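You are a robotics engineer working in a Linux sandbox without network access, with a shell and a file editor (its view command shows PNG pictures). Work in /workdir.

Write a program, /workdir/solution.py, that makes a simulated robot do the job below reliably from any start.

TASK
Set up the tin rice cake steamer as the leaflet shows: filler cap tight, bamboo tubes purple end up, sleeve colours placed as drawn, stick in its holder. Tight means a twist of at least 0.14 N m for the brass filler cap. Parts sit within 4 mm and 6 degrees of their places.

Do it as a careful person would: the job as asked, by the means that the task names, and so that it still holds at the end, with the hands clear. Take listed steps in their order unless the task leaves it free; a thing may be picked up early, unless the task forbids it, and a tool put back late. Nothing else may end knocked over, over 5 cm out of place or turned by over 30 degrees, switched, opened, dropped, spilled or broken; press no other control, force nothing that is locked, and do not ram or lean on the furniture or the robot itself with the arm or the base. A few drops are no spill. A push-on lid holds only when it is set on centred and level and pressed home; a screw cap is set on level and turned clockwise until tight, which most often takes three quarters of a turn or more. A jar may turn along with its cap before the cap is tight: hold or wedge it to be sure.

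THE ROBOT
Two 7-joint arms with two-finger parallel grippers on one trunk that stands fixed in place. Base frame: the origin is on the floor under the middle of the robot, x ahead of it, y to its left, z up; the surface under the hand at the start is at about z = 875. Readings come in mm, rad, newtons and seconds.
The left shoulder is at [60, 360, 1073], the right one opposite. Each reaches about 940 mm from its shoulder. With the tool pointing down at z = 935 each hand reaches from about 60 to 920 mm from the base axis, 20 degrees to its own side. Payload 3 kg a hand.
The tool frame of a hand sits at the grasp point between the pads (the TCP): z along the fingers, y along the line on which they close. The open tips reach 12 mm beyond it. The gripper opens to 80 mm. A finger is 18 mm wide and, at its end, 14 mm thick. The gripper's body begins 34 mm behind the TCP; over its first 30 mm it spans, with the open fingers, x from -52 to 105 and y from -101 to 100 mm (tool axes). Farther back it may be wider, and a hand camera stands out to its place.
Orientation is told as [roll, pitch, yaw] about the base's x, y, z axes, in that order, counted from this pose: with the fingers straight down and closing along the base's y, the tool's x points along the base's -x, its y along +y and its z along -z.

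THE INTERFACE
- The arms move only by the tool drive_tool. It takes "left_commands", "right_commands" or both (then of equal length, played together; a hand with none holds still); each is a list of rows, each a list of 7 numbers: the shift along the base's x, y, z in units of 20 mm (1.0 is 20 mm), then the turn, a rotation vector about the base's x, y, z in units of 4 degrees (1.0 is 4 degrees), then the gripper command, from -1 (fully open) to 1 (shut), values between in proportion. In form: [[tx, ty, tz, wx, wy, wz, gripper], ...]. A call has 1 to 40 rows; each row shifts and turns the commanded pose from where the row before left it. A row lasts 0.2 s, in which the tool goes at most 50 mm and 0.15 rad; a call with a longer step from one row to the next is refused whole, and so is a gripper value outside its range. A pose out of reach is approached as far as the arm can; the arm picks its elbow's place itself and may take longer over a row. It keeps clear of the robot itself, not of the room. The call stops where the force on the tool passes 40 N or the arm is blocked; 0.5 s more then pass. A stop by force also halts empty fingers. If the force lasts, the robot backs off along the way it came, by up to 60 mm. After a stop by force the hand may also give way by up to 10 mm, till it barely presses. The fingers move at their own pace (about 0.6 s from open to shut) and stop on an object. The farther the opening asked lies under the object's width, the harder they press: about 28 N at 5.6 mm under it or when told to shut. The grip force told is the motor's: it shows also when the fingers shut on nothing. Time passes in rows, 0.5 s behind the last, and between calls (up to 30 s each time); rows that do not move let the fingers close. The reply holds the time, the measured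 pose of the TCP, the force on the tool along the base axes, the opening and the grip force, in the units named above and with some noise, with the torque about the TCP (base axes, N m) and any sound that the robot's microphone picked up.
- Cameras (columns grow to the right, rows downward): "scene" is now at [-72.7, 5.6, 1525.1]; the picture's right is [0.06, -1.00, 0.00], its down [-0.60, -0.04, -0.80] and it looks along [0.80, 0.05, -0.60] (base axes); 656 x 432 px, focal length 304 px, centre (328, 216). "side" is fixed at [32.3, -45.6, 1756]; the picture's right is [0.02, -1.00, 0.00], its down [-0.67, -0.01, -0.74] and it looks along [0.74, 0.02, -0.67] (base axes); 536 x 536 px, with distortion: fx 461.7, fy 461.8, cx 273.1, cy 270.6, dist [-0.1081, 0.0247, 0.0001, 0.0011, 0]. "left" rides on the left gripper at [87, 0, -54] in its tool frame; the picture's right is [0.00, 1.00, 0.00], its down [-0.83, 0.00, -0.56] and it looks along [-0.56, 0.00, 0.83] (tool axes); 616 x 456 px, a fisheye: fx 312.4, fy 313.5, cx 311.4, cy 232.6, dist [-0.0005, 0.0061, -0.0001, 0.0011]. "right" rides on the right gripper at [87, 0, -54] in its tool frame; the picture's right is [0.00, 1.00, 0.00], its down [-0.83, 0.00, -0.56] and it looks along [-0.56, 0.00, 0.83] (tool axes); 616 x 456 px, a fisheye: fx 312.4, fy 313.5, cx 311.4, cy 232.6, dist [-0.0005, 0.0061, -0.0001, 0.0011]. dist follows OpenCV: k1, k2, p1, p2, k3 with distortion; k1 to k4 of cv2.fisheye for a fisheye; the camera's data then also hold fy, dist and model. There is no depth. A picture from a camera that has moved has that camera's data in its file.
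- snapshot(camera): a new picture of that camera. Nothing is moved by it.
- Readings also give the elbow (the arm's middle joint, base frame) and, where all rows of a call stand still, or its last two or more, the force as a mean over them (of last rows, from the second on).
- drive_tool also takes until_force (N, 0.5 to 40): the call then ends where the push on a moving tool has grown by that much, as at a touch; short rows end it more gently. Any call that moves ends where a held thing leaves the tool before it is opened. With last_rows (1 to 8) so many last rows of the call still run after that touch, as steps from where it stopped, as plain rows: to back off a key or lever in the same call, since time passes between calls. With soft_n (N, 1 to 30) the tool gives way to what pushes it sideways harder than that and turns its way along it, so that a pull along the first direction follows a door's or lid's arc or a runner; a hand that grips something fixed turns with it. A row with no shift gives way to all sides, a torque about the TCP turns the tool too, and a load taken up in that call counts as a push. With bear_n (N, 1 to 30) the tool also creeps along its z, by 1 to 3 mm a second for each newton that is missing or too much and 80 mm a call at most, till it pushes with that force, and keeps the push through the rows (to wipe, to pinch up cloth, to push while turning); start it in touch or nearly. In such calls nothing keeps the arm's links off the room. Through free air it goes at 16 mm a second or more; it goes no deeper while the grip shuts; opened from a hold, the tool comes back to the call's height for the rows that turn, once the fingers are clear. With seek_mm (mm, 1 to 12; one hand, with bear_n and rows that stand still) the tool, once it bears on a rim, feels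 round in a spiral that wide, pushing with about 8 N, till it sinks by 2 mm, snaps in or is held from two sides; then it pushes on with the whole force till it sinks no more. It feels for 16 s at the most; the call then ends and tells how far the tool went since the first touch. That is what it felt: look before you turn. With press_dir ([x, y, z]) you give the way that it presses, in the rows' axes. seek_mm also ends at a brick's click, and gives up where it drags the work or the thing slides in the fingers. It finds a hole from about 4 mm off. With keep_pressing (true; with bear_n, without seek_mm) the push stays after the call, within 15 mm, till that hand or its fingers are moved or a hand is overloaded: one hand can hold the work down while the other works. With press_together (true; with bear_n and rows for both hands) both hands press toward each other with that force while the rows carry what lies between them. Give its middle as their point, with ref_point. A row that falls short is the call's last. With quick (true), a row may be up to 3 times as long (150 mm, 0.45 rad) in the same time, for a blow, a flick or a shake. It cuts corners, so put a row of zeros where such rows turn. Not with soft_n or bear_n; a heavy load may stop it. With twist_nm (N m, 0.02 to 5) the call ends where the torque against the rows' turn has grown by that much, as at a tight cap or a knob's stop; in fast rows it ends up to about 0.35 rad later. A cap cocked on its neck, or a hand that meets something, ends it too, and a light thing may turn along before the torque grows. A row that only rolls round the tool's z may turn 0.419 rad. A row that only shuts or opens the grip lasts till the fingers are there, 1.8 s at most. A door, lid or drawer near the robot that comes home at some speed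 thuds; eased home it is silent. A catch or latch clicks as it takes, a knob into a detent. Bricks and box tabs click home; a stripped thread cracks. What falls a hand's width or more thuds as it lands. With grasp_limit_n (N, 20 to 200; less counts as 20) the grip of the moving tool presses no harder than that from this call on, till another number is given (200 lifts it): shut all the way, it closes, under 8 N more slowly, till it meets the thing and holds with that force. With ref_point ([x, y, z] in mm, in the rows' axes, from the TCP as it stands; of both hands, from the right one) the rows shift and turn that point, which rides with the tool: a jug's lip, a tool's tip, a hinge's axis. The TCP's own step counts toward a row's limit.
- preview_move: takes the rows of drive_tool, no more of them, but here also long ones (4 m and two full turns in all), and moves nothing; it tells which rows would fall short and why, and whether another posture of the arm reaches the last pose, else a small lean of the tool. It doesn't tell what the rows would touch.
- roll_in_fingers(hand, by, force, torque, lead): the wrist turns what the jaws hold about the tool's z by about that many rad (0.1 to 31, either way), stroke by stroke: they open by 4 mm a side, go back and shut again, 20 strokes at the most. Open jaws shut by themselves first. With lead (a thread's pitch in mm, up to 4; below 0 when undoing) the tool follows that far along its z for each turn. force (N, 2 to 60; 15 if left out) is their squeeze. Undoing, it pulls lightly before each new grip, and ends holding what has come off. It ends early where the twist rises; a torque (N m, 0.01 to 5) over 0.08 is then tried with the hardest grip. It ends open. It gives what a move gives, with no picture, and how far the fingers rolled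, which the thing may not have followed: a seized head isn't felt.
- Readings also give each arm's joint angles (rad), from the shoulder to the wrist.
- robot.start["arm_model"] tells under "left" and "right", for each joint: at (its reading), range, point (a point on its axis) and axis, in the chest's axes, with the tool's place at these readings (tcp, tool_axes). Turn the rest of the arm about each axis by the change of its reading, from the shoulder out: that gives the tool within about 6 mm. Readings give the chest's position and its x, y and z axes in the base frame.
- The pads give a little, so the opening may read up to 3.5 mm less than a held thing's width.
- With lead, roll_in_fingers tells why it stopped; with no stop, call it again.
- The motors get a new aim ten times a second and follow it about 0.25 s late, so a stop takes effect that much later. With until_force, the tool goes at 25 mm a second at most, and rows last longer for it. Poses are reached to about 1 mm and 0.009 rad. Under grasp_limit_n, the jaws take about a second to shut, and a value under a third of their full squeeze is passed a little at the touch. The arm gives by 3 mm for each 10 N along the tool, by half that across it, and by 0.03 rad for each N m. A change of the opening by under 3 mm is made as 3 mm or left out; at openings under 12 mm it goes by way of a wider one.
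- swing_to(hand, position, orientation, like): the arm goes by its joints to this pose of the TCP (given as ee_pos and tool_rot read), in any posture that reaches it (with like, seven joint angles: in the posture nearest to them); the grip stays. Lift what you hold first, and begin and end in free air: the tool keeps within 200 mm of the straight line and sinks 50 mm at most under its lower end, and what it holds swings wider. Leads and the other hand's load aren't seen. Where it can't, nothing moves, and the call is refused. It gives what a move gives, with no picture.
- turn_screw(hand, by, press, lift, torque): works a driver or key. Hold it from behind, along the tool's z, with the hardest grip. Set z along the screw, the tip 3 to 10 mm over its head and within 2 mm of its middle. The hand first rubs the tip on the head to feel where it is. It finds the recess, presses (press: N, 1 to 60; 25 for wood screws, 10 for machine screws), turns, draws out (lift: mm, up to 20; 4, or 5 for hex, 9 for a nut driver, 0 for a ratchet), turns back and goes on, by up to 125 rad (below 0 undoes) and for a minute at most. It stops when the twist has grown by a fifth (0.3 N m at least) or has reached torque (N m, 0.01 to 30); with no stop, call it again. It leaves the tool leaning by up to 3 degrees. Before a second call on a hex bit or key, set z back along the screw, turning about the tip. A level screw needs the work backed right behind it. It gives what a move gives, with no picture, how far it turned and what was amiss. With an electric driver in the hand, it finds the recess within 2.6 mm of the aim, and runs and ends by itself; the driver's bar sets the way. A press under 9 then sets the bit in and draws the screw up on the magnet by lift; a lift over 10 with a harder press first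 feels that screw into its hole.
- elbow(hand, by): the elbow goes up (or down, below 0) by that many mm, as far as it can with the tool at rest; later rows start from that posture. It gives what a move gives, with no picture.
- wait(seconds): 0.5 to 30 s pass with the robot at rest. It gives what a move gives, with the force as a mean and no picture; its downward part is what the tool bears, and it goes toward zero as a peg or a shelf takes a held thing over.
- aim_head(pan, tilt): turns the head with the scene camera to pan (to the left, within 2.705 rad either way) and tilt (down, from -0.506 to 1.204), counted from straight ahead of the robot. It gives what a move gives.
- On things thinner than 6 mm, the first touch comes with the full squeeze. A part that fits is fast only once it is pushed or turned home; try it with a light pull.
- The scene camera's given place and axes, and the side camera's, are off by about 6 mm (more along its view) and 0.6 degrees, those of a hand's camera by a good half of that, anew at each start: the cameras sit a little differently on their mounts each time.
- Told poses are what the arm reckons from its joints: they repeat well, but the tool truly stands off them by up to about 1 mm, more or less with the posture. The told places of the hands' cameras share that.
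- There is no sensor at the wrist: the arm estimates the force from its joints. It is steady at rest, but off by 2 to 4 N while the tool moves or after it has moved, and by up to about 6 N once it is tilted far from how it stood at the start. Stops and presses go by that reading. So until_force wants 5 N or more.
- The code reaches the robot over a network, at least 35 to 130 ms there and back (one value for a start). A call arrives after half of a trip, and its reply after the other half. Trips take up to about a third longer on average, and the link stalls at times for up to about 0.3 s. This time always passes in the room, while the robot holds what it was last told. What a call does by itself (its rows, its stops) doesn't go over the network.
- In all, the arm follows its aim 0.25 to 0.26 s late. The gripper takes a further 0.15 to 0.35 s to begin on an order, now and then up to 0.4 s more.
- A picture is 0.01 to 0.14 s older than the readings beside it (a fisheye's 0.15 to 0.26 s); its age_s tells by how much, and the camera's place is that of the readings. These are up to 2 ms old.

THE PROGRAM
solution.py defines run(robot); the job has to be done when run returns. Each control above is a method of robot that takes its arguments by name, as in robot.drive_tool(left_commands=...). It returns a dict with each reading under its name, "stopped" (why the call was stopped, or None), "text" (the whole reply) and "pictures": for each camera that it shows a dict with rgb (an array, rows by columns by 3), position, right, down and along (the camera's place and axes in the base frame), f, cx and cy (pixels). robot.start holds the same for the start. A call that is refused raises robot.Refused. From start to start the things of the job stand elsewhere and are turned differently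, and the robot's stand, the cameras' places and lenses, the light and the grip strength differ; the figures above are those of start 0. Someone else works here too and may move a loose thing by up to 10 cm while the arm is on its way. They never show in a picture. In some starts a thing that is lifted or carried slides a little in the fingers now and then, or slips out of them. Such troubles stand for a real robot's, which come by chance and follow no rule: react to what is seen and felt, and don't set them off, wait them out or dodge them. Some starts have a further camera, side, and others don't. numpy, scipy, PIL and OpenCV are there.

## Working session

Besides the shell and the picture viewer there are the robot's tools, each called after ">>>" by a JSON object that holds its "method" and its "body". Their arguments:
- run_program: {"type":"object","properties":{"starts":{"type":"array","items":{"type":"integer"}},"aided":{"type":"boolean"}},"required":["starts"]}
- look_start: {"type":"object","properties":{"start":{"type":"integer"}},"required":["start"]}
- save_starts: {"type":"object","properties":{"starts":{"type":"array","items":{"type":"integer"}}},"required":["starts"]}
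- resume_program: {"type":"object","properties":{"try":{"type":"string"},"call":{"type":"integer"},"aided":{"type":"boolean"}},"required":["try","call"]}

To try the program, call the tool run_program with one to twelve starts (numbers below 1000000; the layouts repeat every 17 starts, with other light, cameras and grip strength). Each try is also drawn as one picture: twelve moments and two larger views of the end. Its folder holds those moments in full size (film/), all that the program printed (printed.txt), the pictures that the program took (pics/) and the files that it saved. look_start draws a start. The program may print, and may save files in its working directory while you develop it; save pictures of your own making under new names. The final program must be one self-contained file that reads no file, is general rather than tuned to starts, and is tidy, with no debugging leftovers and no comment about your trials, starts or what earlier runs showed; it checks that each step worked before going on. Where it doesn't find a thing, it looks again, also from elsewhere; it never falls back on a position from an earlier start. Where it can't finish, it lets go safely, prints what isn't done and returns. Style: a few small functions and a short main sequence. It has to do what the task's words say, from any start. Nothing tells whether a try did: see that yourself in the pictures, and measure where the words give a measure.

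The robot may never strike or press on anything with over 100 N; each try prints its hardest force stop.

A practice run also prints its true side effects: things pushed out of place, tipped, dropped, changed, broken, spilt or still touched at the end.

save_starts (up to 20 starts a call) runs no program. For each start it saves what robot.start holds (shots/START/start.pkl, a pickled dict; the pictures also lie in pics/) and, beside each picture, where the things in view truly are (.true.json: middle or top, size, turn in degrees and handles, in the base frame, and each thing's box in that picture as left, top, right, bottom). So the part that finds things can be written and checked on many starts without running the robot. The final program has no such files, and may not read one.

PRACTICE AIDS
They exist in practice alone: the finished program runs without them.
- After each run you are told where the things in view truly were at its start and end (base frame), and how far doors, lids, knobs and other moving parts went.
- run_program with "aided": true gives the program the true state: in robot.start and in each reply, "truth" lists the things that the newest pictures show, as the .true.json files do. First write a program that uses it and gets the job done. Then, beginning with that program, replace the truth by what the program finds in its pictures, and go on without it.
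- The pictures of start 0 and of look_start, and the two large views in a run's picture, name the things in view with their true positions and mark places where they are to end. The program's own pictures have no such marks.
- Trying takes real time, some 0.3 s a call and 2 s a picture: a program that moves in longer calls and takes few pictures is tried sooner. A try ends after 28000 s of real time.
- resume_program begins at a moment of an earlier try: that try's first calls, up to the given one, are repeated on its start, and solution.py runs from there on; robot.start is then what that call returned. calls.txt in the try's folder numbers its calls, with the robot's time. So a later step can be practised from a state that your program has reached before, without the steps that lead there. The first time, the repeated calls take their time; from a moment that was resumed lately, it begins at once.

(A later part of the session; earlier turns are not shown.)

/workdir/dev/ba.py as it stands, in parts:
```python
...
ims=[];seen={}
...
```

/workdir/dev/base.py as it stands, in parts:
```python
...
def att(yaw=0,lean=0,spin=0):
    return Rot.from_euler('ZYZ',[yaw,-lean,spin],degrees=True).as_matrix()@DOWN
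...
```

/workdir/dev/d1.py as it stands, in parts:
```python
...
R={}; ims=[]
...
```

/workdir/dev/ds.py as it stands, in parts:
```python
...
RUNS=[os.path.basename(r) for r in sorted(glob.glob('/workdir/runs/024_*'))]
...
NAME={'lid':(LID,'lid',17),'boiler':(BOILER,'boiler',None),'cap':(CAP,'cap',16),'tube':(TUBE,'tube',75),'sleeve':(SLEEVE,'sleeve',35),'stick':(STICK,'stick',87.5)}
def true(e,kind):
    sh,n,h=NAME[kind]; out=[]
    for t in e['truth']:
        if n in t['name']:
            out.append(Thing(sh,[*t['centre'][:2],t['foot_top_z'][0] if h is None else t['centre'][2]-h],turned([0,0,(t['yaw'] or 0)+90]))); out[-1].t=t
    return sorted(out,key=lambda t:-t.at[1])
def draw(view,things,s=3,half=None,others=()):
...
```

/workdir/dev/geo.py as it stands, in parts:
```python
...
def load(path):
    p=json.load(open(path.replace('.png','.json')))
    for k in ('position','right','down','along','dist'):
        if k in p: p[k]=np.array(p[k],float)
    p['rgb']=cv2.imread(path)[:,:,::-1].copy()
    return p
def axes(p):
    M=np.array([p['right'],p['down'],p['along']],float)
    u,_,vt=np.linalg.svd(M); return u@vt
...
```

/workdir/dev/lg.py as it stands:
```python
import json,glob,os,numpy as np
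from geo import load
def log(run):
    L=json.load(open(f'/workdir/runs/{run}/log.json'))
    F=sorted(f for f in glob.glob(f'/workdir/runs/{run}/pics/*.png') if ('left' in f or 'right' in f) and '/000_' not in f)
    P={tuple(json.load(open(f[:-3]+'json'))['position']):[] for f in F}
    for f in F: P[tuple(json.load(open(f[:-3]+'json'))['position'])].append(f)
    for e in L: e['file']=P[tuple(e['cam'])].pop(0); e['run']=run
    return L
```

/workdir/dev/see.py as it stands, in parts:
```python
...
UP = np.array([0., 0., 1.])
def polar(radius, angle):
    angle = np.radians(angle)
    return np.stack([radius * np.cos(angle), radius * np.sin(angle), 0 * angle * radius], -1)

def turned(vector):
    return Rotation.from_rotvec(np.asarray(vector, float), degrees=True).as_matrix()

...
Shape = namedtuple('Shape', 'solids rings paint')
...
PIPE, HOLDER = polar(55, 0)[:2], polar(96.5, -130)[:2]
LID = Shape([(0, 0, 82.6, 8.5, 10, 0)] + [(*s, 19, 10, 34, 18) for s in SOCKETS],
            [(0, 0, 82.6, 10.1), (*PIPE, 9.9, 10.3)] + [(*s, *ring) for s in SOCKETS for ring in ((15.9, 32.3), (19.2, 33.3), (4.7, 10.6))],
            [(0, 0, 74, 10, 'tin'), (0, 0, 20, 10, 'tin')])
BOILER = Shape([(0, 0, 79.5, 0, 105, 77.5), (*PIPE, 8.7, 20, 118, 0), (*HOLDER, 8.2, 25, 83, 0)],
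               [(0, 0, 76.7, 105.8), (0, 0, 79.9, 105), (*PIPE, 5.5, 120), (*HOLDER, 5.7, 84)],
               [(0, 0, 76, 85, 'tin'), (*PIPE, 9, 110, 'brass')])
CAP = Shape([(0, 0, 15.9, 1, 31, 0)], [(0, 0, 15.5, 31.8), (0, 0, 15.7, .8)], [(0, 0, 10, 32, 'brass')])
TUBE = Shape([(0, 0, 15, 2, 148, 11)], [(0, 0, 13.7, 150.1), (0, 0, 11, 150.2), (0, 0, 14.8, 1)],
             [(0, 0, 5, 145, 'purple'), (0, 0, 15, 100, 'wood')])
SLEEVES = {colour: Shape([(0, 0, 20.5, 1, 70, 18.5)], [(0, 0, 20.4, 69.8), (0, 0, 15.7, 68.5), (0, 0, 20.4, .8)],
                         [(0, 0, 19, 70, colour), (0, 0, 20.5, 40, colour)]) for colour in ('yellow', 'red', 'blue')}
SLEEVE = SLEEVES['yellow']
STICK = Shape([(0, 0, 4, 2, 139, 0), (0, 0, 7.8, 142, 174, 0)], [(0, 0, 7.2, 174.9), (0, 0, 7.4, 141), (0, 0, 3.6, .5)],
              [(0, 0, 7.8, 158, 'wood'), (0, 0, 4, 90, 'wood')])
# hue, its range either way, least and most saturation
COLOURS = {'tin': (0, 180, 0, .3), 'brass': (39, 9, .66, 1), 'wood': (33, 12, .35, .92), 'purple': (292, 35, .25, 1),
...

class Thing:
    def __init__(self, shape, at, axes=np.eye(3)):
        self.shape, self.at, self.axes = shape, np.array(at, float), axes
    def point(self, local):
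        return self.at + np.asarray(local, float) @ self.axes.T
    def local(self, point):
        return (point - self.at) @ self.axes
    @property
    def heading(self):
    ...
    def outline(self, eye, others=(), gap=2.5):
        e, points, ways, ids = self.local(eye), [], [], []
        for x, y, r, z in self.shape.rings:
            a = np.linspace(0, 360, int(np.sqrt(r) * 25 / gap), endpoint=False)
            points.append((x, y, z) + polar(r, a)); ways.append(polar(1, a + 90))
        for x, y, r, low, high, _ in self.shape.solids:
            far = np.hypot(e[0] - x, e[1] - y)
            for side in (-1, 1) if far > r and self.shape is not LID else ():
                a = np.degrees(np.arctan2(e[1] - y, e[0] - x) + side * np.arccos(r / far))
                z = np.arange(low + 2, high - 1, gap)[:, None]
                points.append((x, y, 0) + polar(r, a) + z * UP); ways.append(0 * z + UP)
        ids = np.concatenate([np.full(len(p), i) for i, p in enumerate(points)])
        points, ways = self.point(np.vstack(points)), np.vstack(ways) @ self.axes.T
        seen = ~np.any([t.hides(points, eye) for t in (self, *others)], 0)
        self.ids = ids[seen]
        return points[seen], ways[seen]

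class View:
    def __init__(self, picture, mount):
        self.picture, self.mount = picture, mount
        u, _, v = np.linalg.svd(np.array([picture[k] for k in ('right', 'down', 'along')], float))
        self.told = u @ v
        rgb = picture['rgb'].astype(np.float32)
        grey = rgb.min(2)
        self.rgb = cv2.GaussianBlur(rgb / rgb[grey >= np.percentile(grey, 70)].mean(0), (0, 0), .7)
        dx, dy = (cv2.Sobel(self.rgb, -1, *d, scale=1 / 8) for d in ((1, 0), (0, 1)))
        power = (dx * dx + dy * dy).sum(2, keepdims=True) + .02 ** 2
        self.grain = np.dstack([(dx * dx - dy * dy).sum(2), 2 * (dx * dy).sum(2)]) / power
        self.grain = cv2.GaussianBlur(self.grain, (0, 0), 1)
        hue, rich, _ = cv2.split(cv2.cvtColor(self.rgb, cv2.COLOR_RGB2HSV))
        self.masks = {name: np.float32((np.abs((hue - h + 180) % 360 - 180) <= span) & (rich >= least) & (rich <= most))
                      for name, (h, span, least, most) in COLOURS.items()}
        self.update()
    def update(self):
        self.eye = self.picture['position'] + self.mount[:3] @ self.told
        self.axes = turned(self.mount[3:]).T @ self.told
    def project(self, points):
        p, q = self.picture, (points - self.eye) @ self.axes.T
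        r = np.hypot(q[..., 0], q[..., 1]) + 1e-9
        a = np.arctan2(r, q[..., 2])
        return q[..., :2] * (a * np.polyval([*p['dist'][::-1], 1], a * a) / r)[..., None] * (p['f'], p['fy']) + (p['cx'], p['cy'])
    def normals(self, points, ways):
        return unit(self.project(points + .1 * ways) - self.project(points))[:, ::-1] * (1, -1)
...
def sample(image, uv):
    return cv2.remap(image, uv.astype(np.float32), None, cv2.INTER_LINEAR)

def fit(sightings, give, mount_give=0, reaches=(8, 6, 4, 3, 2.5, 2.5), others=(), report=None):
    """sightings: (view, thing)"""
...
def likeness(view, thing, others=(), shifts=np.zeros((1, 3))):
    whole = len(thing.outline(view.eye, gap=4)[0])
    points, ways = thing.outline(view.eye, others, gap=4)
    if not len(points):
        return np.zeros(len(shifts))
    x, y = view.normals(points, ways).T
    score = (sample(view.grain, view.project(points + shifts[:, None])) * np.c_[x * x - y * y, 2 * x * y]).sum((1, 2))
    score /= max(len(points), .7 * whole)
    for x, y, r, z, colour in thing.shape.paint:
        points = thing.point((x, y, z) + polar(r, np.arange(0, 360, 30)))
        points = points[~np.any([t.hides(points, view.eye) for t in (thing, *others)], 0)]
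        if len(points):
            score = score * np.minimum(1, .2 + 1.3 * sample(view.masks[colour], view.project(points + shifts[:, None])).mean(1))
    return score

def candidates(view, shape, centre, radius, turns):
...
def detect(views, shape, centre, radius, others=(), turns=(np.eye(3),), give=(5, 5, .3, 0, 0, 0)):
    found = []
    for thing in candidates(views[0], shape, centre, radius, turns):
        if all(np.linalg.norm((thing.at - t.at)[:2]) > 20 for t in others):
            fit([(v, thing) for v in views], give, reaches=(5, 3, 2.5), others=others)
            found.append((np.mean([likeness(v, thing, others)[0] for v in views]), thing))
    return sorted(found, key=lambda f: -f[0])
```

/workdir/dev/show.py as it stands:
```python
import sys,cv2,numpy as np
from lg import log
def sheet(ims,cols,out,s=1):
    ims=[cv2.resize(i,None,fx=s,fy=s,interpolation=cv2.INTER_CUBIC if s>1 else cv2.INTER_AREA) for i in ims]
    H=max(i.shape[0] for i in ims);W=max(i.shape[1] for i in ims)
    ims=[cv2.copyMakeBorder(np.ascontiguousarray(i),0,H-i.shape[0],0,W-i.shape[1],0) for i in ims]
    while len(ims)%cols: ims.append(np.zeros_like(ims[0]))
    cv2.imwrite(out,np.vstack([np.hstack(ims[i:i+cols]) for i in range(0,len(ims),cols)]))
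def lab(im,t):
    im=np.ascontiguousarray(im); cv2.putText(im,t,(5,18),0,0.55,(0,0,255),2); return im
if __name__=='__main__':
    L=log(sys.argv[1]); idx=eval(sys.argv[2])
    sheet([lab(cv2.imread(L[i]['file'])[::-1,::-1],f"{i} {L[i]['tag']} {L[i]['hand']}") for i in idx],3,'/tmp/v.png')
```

View /tmp/v.png

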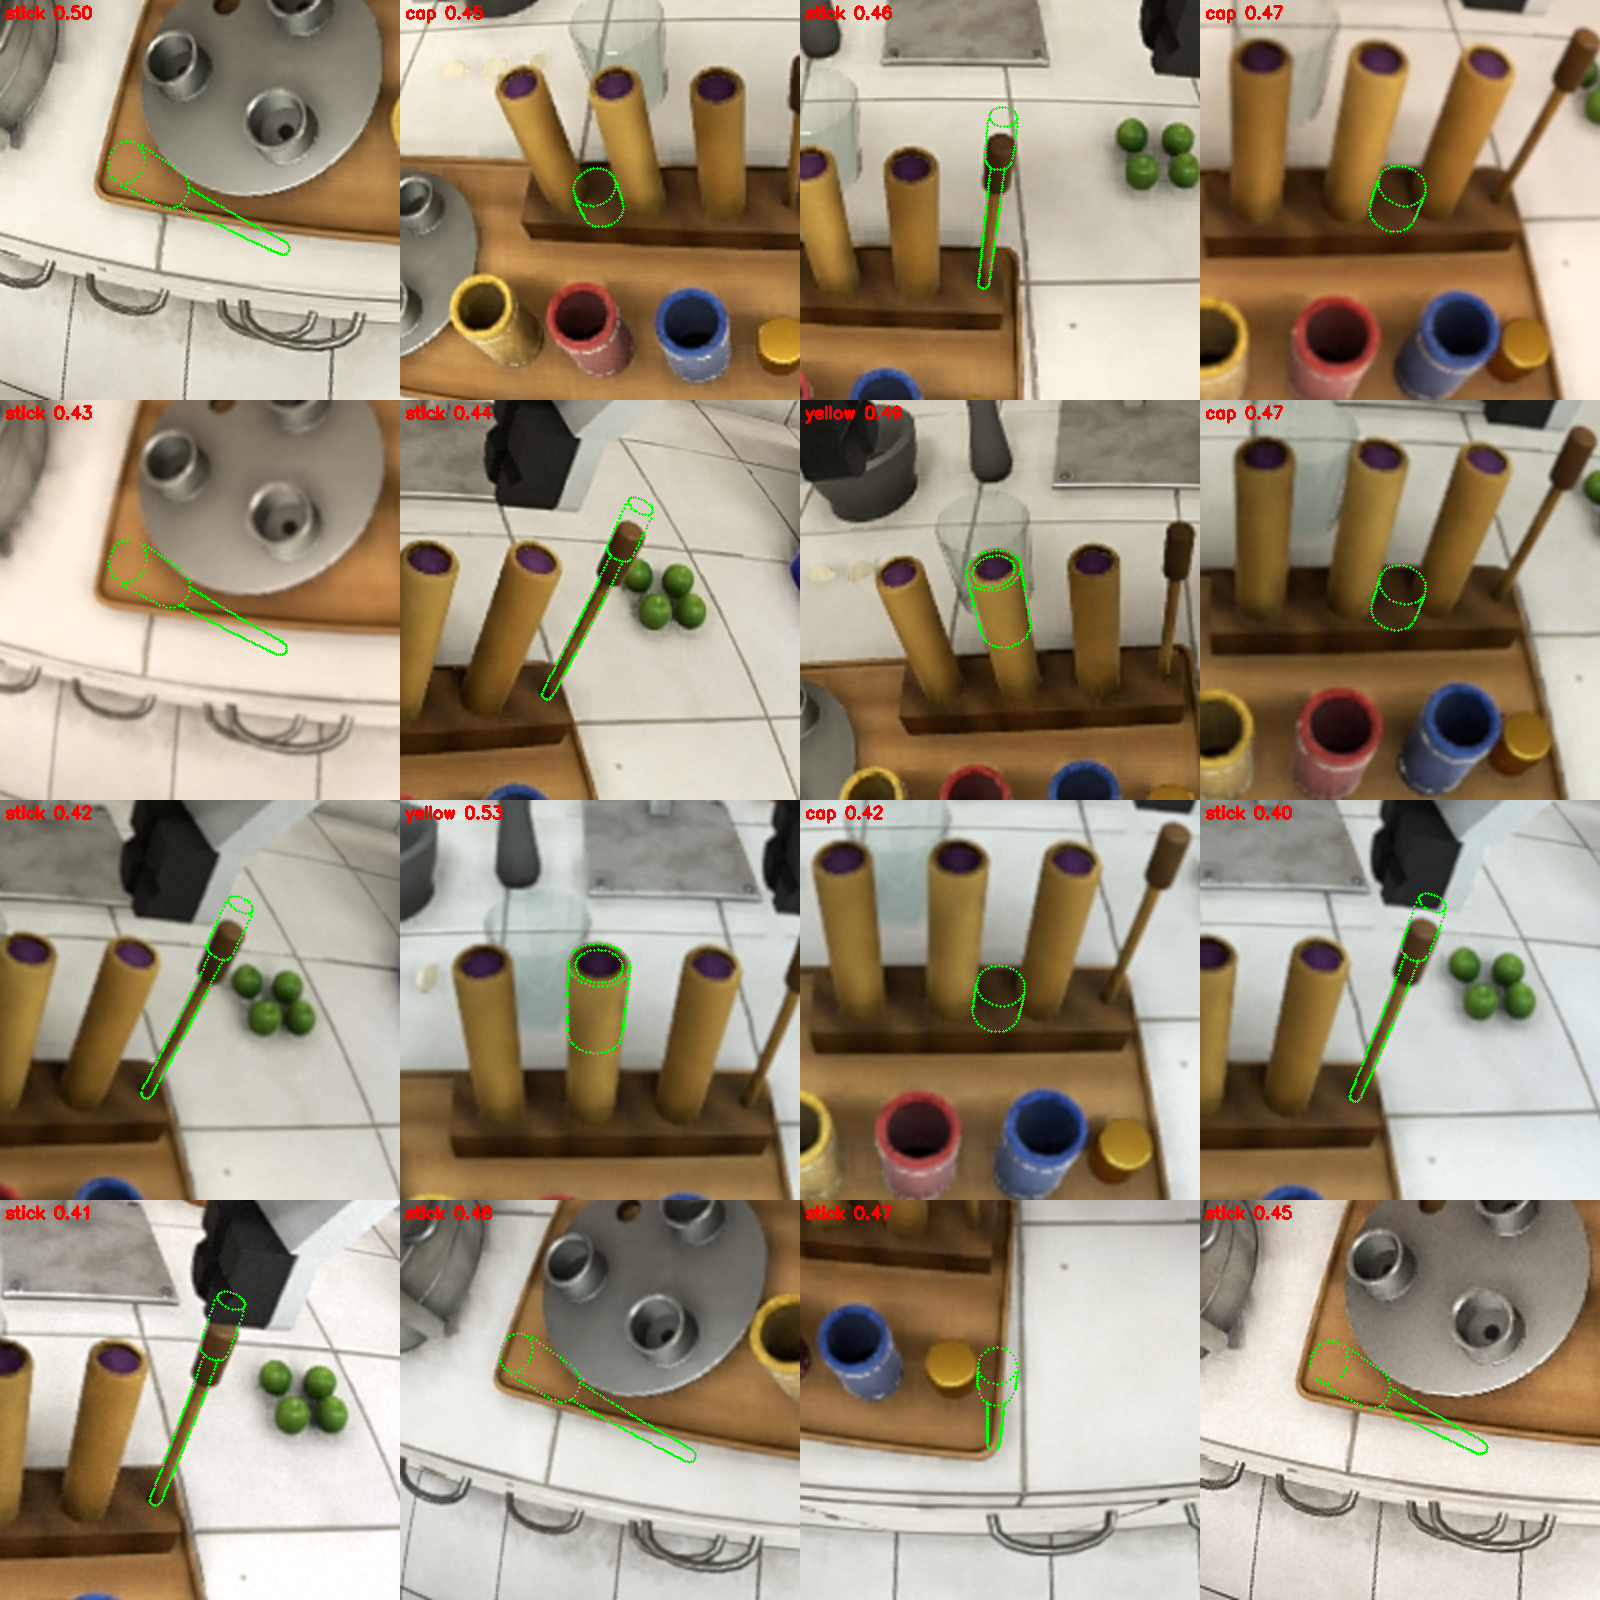

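```bash
cd /workdir; cat > dev/d2.py <<'E'
from ds import *
import pickle,time
np.set_printoptions(precision=2,suppress=True,linewidth=200)
M=pickle.load(open('/workdir/dev/mounts2.pkl','rb')); ims=[]
for r in RUNS:
    L=log(r); V=[View(load(L[i]['file']),M[r,'right']) for i in (7,1)]; t=true(L[7],'stick')[0]
    fit([(v,t) for v in V],[3,3,.3,1,1,0],reaches=(5,3,2.5))
    for v in V[:1]:
        P,T=t.outline(v.eye,gap=4); ids=t.ids; x,y=v.normals(P,T).T; s=(sample(v.grain,v.project(P)[None])[0]*np.c_[x*x-y*y,2*x*y]).sum(1)
        hsv=cv2.cvtColor(v.rgb,cv2.COLOR_RGB2HSV)
        print(r,t.t['tilt'],round(t.tilt,1),[(int((ids==i).sum()),round(float(s[ids==i].mean()),2)) for i in np.unique(ids)],*[sample(hsv,v.project(t.point([0,0,z]))[None,None])[0,0] for z in(175,158,90)],likeness(v,t))
        ims.append(draw(v,[t],3,70))
sheet(ims,4,'/tmp/v.png')
E
dev/py dev/d2.py
```

```text
024_start10 1 2.5 [(16, 0.56), (9, 0.57), (6, -0.03), (34, 0.46), (34, 0.6), (8, 0.94), (8, 0.43)] [30.6   0.58  0.56] [31.22  0.74  0.29] [34.86  0.75  0.43] [0.42]
024_start11 1 2.1 [(16, 0.5), (9, 0.47), (6, -0.03), (34, 0.48), (34, 0.62), (8, 0.94), (8, 0.4)] [30.17  0.57  0.55] [30.5   0.72  0.31] [33.26  0.66  0.46] [0.32]
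024_start12 1 1.5 [(16, 0.26), (9, 0.63), (6, 0.04), (34, 0.4), (34, 0.55), (8, 0.93), (8, 0.94)] [31.41  0.5   0.5 ] [32.43  0.65  0.28] [35.25  0.65  0.41] [0.3]
024_start13 1 1.9 [(16, 0.54), (9, 0.4), (6, 0.01), (34, 0.49), (34, 0.58), (8, 0.92), (8, 0.59)] [30.77  0.58  0.56] [31.46  0.72  0.3 ] [35.32  0.73  0.44] [0.44]
024_start15 1 2.2 [(16, 0.5), (9, 0.48), (6, 0.06), (34, 0.43), (34, 0.55), (8, 0.94), (8, 0.82)] [31.88  0.56  0.5 ] [31.    0.71  0.28] [35.99  0.72  0.38] [0.32]
024_start16 1 2.3 [(16, 0.58), (9, 0.68), (6, 0.09), (34, 0.51), (34, 0.56), (8, 0.96), (8, 0.95)] [30.99  0.55  0.51] [31.75  0.64  0.31] [35.52  0.67  0.44] [0.38]
024_start2 1 2.1 [(16, 0.07), (9, 0.66), (6, 0.06), (34, 0.46), (34, 0.53), (8, 0.92), (8, 0.87)] [30.55  0.43  0.4 ] [30.21  0.66  0.31] [35.07  0.69  0.46] [0.4]
024_start22 1 2.3 [(16, 0.5), (9, 0.63), (6, 0.08), (33, 0.44), (33, 0.57), (8, 0.96), (8, 0.72)] [31.54  0.59  0.46] [29.8   0.72  0.26] [34.61  0.73  0.45] [0.35]
024_start4 1 2.1 [(16, 0.46), (9, 0.48), (6, -0.13), (34, 0.53), (34, 0.61), (8, 0.61), (8, 0.44)] [30.35  0.6   0.56] [30.39  0.7   0.29] [34.18  0.71  0.45] [0.42]
024_start6 1 2.1 [(16, 0.49), (9, 0.59), (6, 0.02), (34, 0.46), (34, 0.51), (8, 0.97), (8, 0.8)] [30.89  0.58  0.47] [31.28  0.7   0.28] [34.83  0.67  0.48] [0.35]
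024_start8 1 1.1 [(16, 0.58), (8, 0.55), (6, 0.03), (33, 0.44), (33, 0.48), (8, 0.92), (8, 0.95)] [31.89  0.63  0.42] [28.46  0.71  0.25] [34.32  0.75  0.49] [0.51]
024_start9 1 2.1 [(16, 0.49), (8, 0.36), (6, -0.04), (34, 0.53), (34, 0.66), (8, 0.6), (8, 0.45)] [31.03  0.59  0.52] [31.4   0.76  0.27] [35.39  0.75  0.43] [0.43]
```

```bash
cd /workdir; dev/py - <<'E'
s=open('dev/see.py').read()
s=s.replace("[(0, 0, 76, 85, 'tin'), (*PIPE, 9, 110, 'brass')]","[(0, 0, 76, 85, 'tin'), (*PIPE, 3, 105, 'warm')]")
s=s.replace("(0, 0, 15, 100, 'wood')","(0, 0, 8, 90, 'warm')").replace("[(0, 0, 19, 70, colour), (0, 0, 20.5, 40, colour)]","[(0, 0, 18.5, 70, colour)]")
s=s.replace("[(0, 0, 7.8, 158, 'wood'), (0, 0, 4, 90, 'wood')]","[(0, 0, 3, 152, 'brown'), (0, 0, 3, 171, 'warm'), (0, 0, 1, 110, 'warm')]")
old=s[s.index("# hue, its"):s.index("class Thing")]
new='''# least and most hue (degrees), saturation and brightness (white is 1)
COLOURS = {'tin': ((-30, 0, 0), (330, .3, 9)), 'brass': ((32, .62, .3), (50, 1, 9)), 'warm': ((20, .35, 0), (50, 1, 9)),
           'brown': ((18, .4, 0), (40, 1, .4)), 'purple': ((255, .25, 0), (330, 1, 9)), 'yellow': ((34, .4, 0), (55, 1, 9)),
           'red': ((-25, .25, 0), (15, 1, 9)), 'blue': ((200, .2, 0), (250, 1, 9))}

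'''
s=s.replace(old,new)
old=s[s.index("        hue, rich, _"):s.index("        self.update()\n    def update")]
new='''        hsv = cv2.cvtColor(self.rgb, cv2.COLOR_RGB2HSV)
        hsv[..., 0] = (hsv[..., 0] + 30) % 360 - 30
        self.masks = {name: cv2.inRange(hsv, *box) for name, box in COLOURS.items()}
'''
s=s.replace(old,new)
old=s[s.index("        points = thing.point((x, y, z) + polar(r, np.arange(0, 360, 30)))"):s.index("    return score\n")]
new='''        points = thing.point((x, y, z) + polar(r, np.arange(0, 360, 30))) + shifts[:, None]
        score *= np.minimum(1, .2 + sample(view.masks[colour], view.project(points)).mean(1) / 200)
'''
s=s.replace(old,new).replace("z = np.arange(low + 2, high - 1, gap)","z = np.arange(low + 2, high - 1, 1.5 * gap)")
open('dev/see.py','w').write(s)
E
sed -i 's/^sheet(ims.*/ims and sheet(ims,4,"\/tmp\/v.png")/' dev/d1.py; dev/py dev/d1.py
```

```text
((7,), 'tube') [62 61 62 62 59 61 63 62 62 62 65 62] [10 10  9  9  9  9  8 14 16 15 10 10] 1.3 1.9
((7,), 'red') [76 73 76 75 72 77 77 75 74 72 74 69] [20 16 16 16 19 16 18 16 16 17 16 17] 1.1 1.5
((7,), 'blue') [83 83 83 82 81 81 83 82 81 85 82 81] [30 16 14 26 27 14 14 14 24 14 16 28] 1.1 1.4
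((7,), 'yellow') [75 82 73 76 77 74 72 74 78 72 72 82] [41 50 40 37 37 61 43 43 32 49 40 45] 1.1 1.8
((7,), 'cap') [70 65 73 65 64 71 72 73 67 70 72 67] [26 25 27 29 24 25 31 27 21 23 26 25] 0.7 1.9
((7,), 'stick') [47 48 44 48 46 53 42 46 45 48 50 45] [31 32 22 32 28 14  7 14 30 15 13 31] 1.3 4.0
((1,), 'tube') [59 62 58 61 60 58 58 61 62 58 59 62] [11 10 11  8  9 11 11 10 19 11  9 11] 1.3 3.0
((1,), 'red') [74 74 69 70 72 70 70 73 72 68 67 71] [17 25 18 25 17 19 19 16 16 23 26 18] 1.2 1.7
((1,), 'blue') [86 87 85 85 86 86 83 84 84 84 83 87] [23 13 14 21 15 14 15 14 19 13 21 20] 1.2 1.5
((1,), 'yellow') [73 69 70 73 70 67 68 66 71 69 65 74] [61 47 52 60 47 48 59 51 61 48 56 53] 1.2 2.0
((1,), 'cap') [76 74 72 69 70 74 68 75 76 76 70 75] [24 24 23 21 24 16 20 24 22 27 26 23] 0.8 1.9
((1,), 'stick') [48 51 52 48 43 53 51 49 50 52 55 46] [20 15 21 16 18 23 23 40 17 31 48 17] 1.3 4.6
((7, 1), 'tube') [61 62 58 62 62 63 61 62 64 61 62 63] [5 4 5 4 5 5 4 6 6 6 6 5] 1.4 2.7
((7, 1), 'red') [75 73 73 72 72 73 72 74 73 70 71 70] [17 17 16 16 16 16 16 16 16 16 16 16] 1.2 1.6
((7, 1), 'blue') [85 85 84 83 84 84 82 83 83 84 83 84] [17 15 14 16 18 14 13 14 15 14 13 16] 1.2 1.3
((7, 1), 'yellow') [74 76 71 74 74 70 69 70 74 70 68 78] [23 30 20 21 23 30 23 26 19 26 37 27] 1.3 1.8
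((7, 1), 'cap') [73 70 73 67 67 72 68 74 71 73 71 71] [13 14 16 15 13 12 18 13 16 12 17  8] 0.8 1.6
((7, 1), 'stick') [47 49 49 48 45 53 45 48 47 50 53 45] [15 14 11 13 11  7  4  8 15 11  7 15] 1.4 2.4
```

```bash
cd /workdir
cat > dev/d3.py <<'E'
from ds import *
import pickle,time
from base import att
np.set_printoptions(precision=1,suppress=True,linewidth=220)
M=pickle.load(open('/workdir/dev/mounts2.pkl','rb')); R={}; ims=[]
TURNS=[turned(UP*a) for a in range(0,360,5)]
def round_find(V,sh,c,n):
    s,t=detect(V,Shape(sh.solids[:1],sh.rings[:n],sh.paint[:1]),c,300)[0]
    C=detect(V,sh,t.at,3,turns=TURNS,give=(5,5,.3,0,0,3)); return C[0][1],s,C[0][0],max([q for q,u in C if abs((u.heading-C[0][1].heading+180)%360-180)>15],default=0)
for r in RUNS:
    L=log(r); mt={}
    for h in('left','right'):
        m=mt[h]=np.zeros(6); e=L[0] if h=='left' else L[7]
        lid,*sc=round_find([View(load(e['file']),m)],LID,np.array([700,0,881.]),1); R.setdefault('lid scores',[]).append(sc)
        E=[e for e in L if e['hand']==h and e['tag']=='calib']+[e for e in L if e['hand']==h and e['tag']=='pick lid'][:1]+[e]
        S=[(View(load(e['file']),m),lid) for e in E]
        q=fit(S,[30,30,.3,0,0,10],1,reaches=(12,10,8,6,6,4,3,2.5,2.5))
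        R.setdefault('mount '+h,[]).append([*(m-M[r,h])*[1,1,1,10,10,10],q*10])
        t=true(L[7],'lid')[0]; R.setdefault('lid '+h,[]).append([*(lid.at-t.at),lid.heading-t.heading])
    V=[View(load(e['file']),mt['left']) for e in L if e['tag']=='boiler']
    b,*sc=round_find(V,BOILER,np.array([700,200,875.]),2); R.setdefault('boiler scores',[]).append(sc); t=true(L[8],'boiler')[0]; R.setdefault('boiler',[]).append([*(b.at-t.at),b.heading-t.heading])
    for e in L:
        w=e['tag'].split()
        if w[0] not in('pick','held') or w[0]=='held' and (e['width']<5 or w[2] not in('over','lifted')): continue
        n=w[1]; k='sleeve' if n in SLEEVES else n; sh=SLEEVES.get(n) or NAME[n][0]; v=View(load(e['file']),mt[e['hand']]); tcp=np.array(e['tcp'])
        al=[t for kk in NAME for t in true(e,kk)]; T=[t for t in al if t.shape is NAME[k][0]]
        if not T: continue
        H=att(e['att'][0])@np.diag([-1,1,-1])
        t=min(T,key=lambda t:np.linalg.norm(t.point([0,0,sh.rings[0][3]])-tcp)); o=[u for u in al if u is not t]
        if w[0]=='pick':
            if np.linalg.norm((t.at-tcp)[:2])>(60 if n=='lid' else 10): continue
            give=(5,5,.3,0,0,3) if n=='lid' else (5,5,.3,1,1,0) if n=='stick' else (5,5,.3,0,0,0)
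            C=detect([v],sh,t.at+[3,-2,0],12,o,[t.axes@turned(UP*1)],give); s,u=C[0]
            top=[0,0,sh.rings[0][3]]
            R.setdefault(f'pick {k} {e["hand"]}',[]).append([*((u.point(top)-t.point(top))@H),s*10,(u.heading-t.heading+180)%360-180 if n=='lid' else u.tilt])
        else:
            depth={'lid':26,'cap':29,'tube':134,'sleeve':65,'stick':159}[k]
            u=Thing(Shape(sh.solids,sh.rings,[]),tcp-UP*depth,np.eye(3))
            if n=='lid': u.axes=turned(UP*(e['att'][0]+90)); u.at=u.at+u.axes[:,0]*50
            sf=np.arange(-32,8,1.)[:,None]*UP; sc=likeness(v,u,(),sf); u.at=u.at+sf[sc.argmax()]
            q=fit([(v,u)],(2,2,3,1,1,2*(n=='lid')),reaches=(8,6,4,3,2.5,2.5))
            R.setdefault(f'held {k} {e["hand"]} {w[2]}',[]).append([*((u.at-t.at)@H),likeness(v,u)[0]*10,u.tilt,(u.heading-t.heading+180)%360-180 if n=='lid' else 0])
            if np.abs(u.at-t.at).max()>2.6 and len(ims)<12: ims.append(lab(draw(v,[u],1),f"{r[4:]} {e['tag']} {(u.at-t.at)@H}"))
for k,x in R.items(): x=np.array(x); print(f'{k:26}',len(x),'mean',x.mean(0),'sd',x.std(0),'min',x.min(0),'max',x.max(0))
ims and sheet(ims,3,'/tmp/v.png')
E
time dev/py dev/d3.py
```

```text
lid scores                 24 mean [0.8 0.6 0.5] sd [0. 0. 0.] min [0.7 0.6 0.4] max [0.8 0.7 0.5]
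mount left                 12 mean [ 0.2 -0.1  0.2 -0.2 -0.2 -0.6  5.2] sd [0.5 0.4 0.3 0.9 0.6 0.8 0.4] min [-0.9 -0.8 -0.3 -1.2 -1.4 -2.   4.3] max [1.1 0.6 0.6 1.7 0.7 0.7 5.5]
lid left                   12 mean [-0.1  0.1 -0.1  0.1] sd [0.6 0.9 0.2 0.2] min [-1.  -1.7 -0.4 -0.4] max [1.1 1.  0.3 0.5]
mount right                12 mean [ 0.5  1.9  0.   3.3 -1.   1.6  5.4] sd [0.4 0.6 0.3 0.8 0.8 1.  0.4] min [-0.4  0.7 -0.6  1.6 -1.9 -0.4  4.7] max [1.1 3.  0.4 4.4 0.7 3.4 5.8]
lid right                  12 mean [-0.4  0.1 -0.  -0.2] sd [1.  0.7 0.3 0.3] min [-1.4 -1.2 -0.5 -0.8] max [2.1 1.4 0.5 0.3]
boiler scores              12 mean [0.7 0.7 0.2] sd [0. 0. 0.] min [0.7 0.7 0.2] max [0.8 0.8 0.3]
boiler                     12 mean [ 0.2  0.2 -0.2 -0. ] sd [0.6 0.9 0.2 0.3] min [-0.8 -1.4 -0.6 -0.4] max [1.5 1.5 0.1 0.5]
pick lid left              12 mean [-0.   0.1 -0.1  7.6  0.1] sd [0.7 0.8 0.2 0.1 0.2] min [-1.1 -1.4 -0.4  7.3 -0.4] max [1.3 1.4 0.3 7.9 0.5]
held lid left lifted       12 mean [-0.3  0.2  0.2  4.6  0.5  0.4] sd [0.8 0.7 0.4 0.4 0.4 0.4] min [-2.  -0.9 -0.4  3.9  0.1 -0.3] max [0.9 1.5 1.  5.1 1.3 1.1]
held lid left over         12 mean [-0.6  0.   0.4  4.4  0.5  0.7] sd [0.6 0.5 0.6 0.4 0.3 0.5] min [-2.  -0.9 -0.4  3.4  0.1 -0.3] max [0.4 0.8 1.9 5.  1.2 1.4]
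pick cap right             12 mean [1.7 0.8 0.1 5.2 0. ] sd [0.8 0.8 0.1 0.4 0. ] min [-0.1 -1.3  0.   4.6  0. ] max [2.9 1.6 0.2 6.1 0. ]
held cap right lifted      12 mean [-0.8  0.7  1.7  6.4  0.6  0. ] sd [1.  0.8 0.4 0.2 0.1 0. ] min [-2.1 -0.6  0.8  5.8  0.4  0. ] max [1.7 2.  2.5 6.7 0.8 0. ]
pick cap left              14 mean [-0.1  0.2  0.1  6.9  0. ] sd [0.7 0.9 0.  0.3 0. ] min [-1.5 -1.5  0.   6.2  0. ] max [1.4 2.1 0.1 7.5 0. ]
held cap left lifted       12 mean [-0.3  0.2 -0.2  5.9  1.   0. ] sd [0.7 0.7 0.5 0.3 0.4 0. ] min [-1.4 -0.8 -0.9  5.1  0.4  0. ] max [0.8 1.3 1.2 6.3 1.8 0. ]
held cap left over         12 mean [-0.   0.3 -0.2  6.4  1.3  0. ] sd [0.7 0.8 0.5 0.3 0.3 0. ] min [-1.  -1.  -0.9  5.6  0.8  0. ] max [1.1 1.5 1.1 6.9 1.7 0. ]
pick tube right            37 mean [1.6 0.2 0.6 5.8 0. ] sd [1.  0.8 0.2 0.3 0. ] min [-0.5 -1.1  0.1  5.   0. ] max [3.7 1.8 1.  6.5 0. ]
held tube right lifted     35 mean [-0.   0.2  1.3  8.   0.9  0. ] sd [0.7 0.9 0.5 0.3 0.4 0. ] min [-1.5 -1.6  0.2  7.2  0.2  0. ] max [2.  1.7 2.2 8.5 2.1 0. ]
pick tube left             39 mean [-0.1 -0.  -0.1  6.2  0. ] sd [0.7 0.8 0.2 0.3 0. ] min [-1.6 -1.7 -0.4  5.6  0. ] max [1.3 1.4 0.3 6.9 0. ]
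held tube left lifted      35 mean [ 0.  -0.1  0.1  6.9  0.5  0. ] sd [0.8 1.2 0.4 0.3 0.3 0. ] min [-1.2 -2.7 -0.8  6.3  0.1  0. ] max [1.4 2.1 0.9 7.5 1.5 0. ]
held tube left over        34 mean [-0.7  0.1  1.7  7.7  0.6  0. ] sd [0.8 1.  2.4 0.3 0.3 0. ] min [-2.3 -1.8 -0.6  6.7  0.2  0. ] max [0.9 2.  6.1 8.2 1.5 0. ]
pick sleeve right          34 mean [1.2 0.4 0.4 6.6 0. ] sd [0.9 0.9 0.1 0.5 0. ] min [-0.7 -1.3  0.2  5.7  0. ] max [3.3 2.  0.7 7.7 0. ]
held sleeve right lifted   33 mean [0.2 0.5 1.3 6.3 1.1 0. ] sd [0.9 0.9 0.7 0.3 0.3 0. ] min [-1.5 -1.2  0.1  5.2  0.3  0. ] max [2.4 2.2 3.9 6.8 2.  0. ]
pick sleeve left           32 mean [-0.1  0.1 -0.1  7.3  0. ] sd [0.8 0.8 0.2 0.6 0. ] min [-1.5 -1.8 -0.5  5.7  0. ] max [1.6 1.5 0.2 8.3 0. ]
held sleeve left lifted    32 mean [-0.7  0.1 -0.1  6.8  1.4  0. ] sd [0.9 0.7 0.4 0.5 0.4 0. ] min [-2.6 -1.9 -1.1  5.9  0.7  0. ] max [0.8 1.2 0.7 7.4 2.1 0. ]
held sleeve left over      32 mean [-0.8  0.   0.2  6.5  1.2  0. ] sd [0.8 0.7 0.6 0.6 0.4 0. ] min [-2.2 -1.5 -0.9  4.7  0.3  0. ] max [1.  1.4 2.1 7.6 2.3 0. ]
pick stick right           10 mean [3.8 0.7 0.2 5.9 0.3] sd [4.3 1.  0.1 0.5 0.2] min [ 0.7 -1.2 -0.1  4.5  0.1] max [16.2  2.5  0.3  6.2  0.7]
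held stick right lifted    10 mean [0.4 0.8 1.5 6.7 0.3 0. ] sd [0.8 0.8 0.7 0.3 0.2 0. ] min [-0.6 -0.5  0.   6.4  0.1  0. ] max [1.9 2.2 2.9 7.3 0.9 0. ]
held stick right over      10 mean [-0.1  0.9  1.3  6.1  0.4  0. ] sd [1.4 0.7 0.5 0.2 0.2 0. ] min [-2.4 -0.3  0.   5.7  0.1  0. ] max [2.1 2.  1.7 6.4 0.8 0. ]
real	1m50.037s
user	1m47.976s
sys	0m2.254s
```

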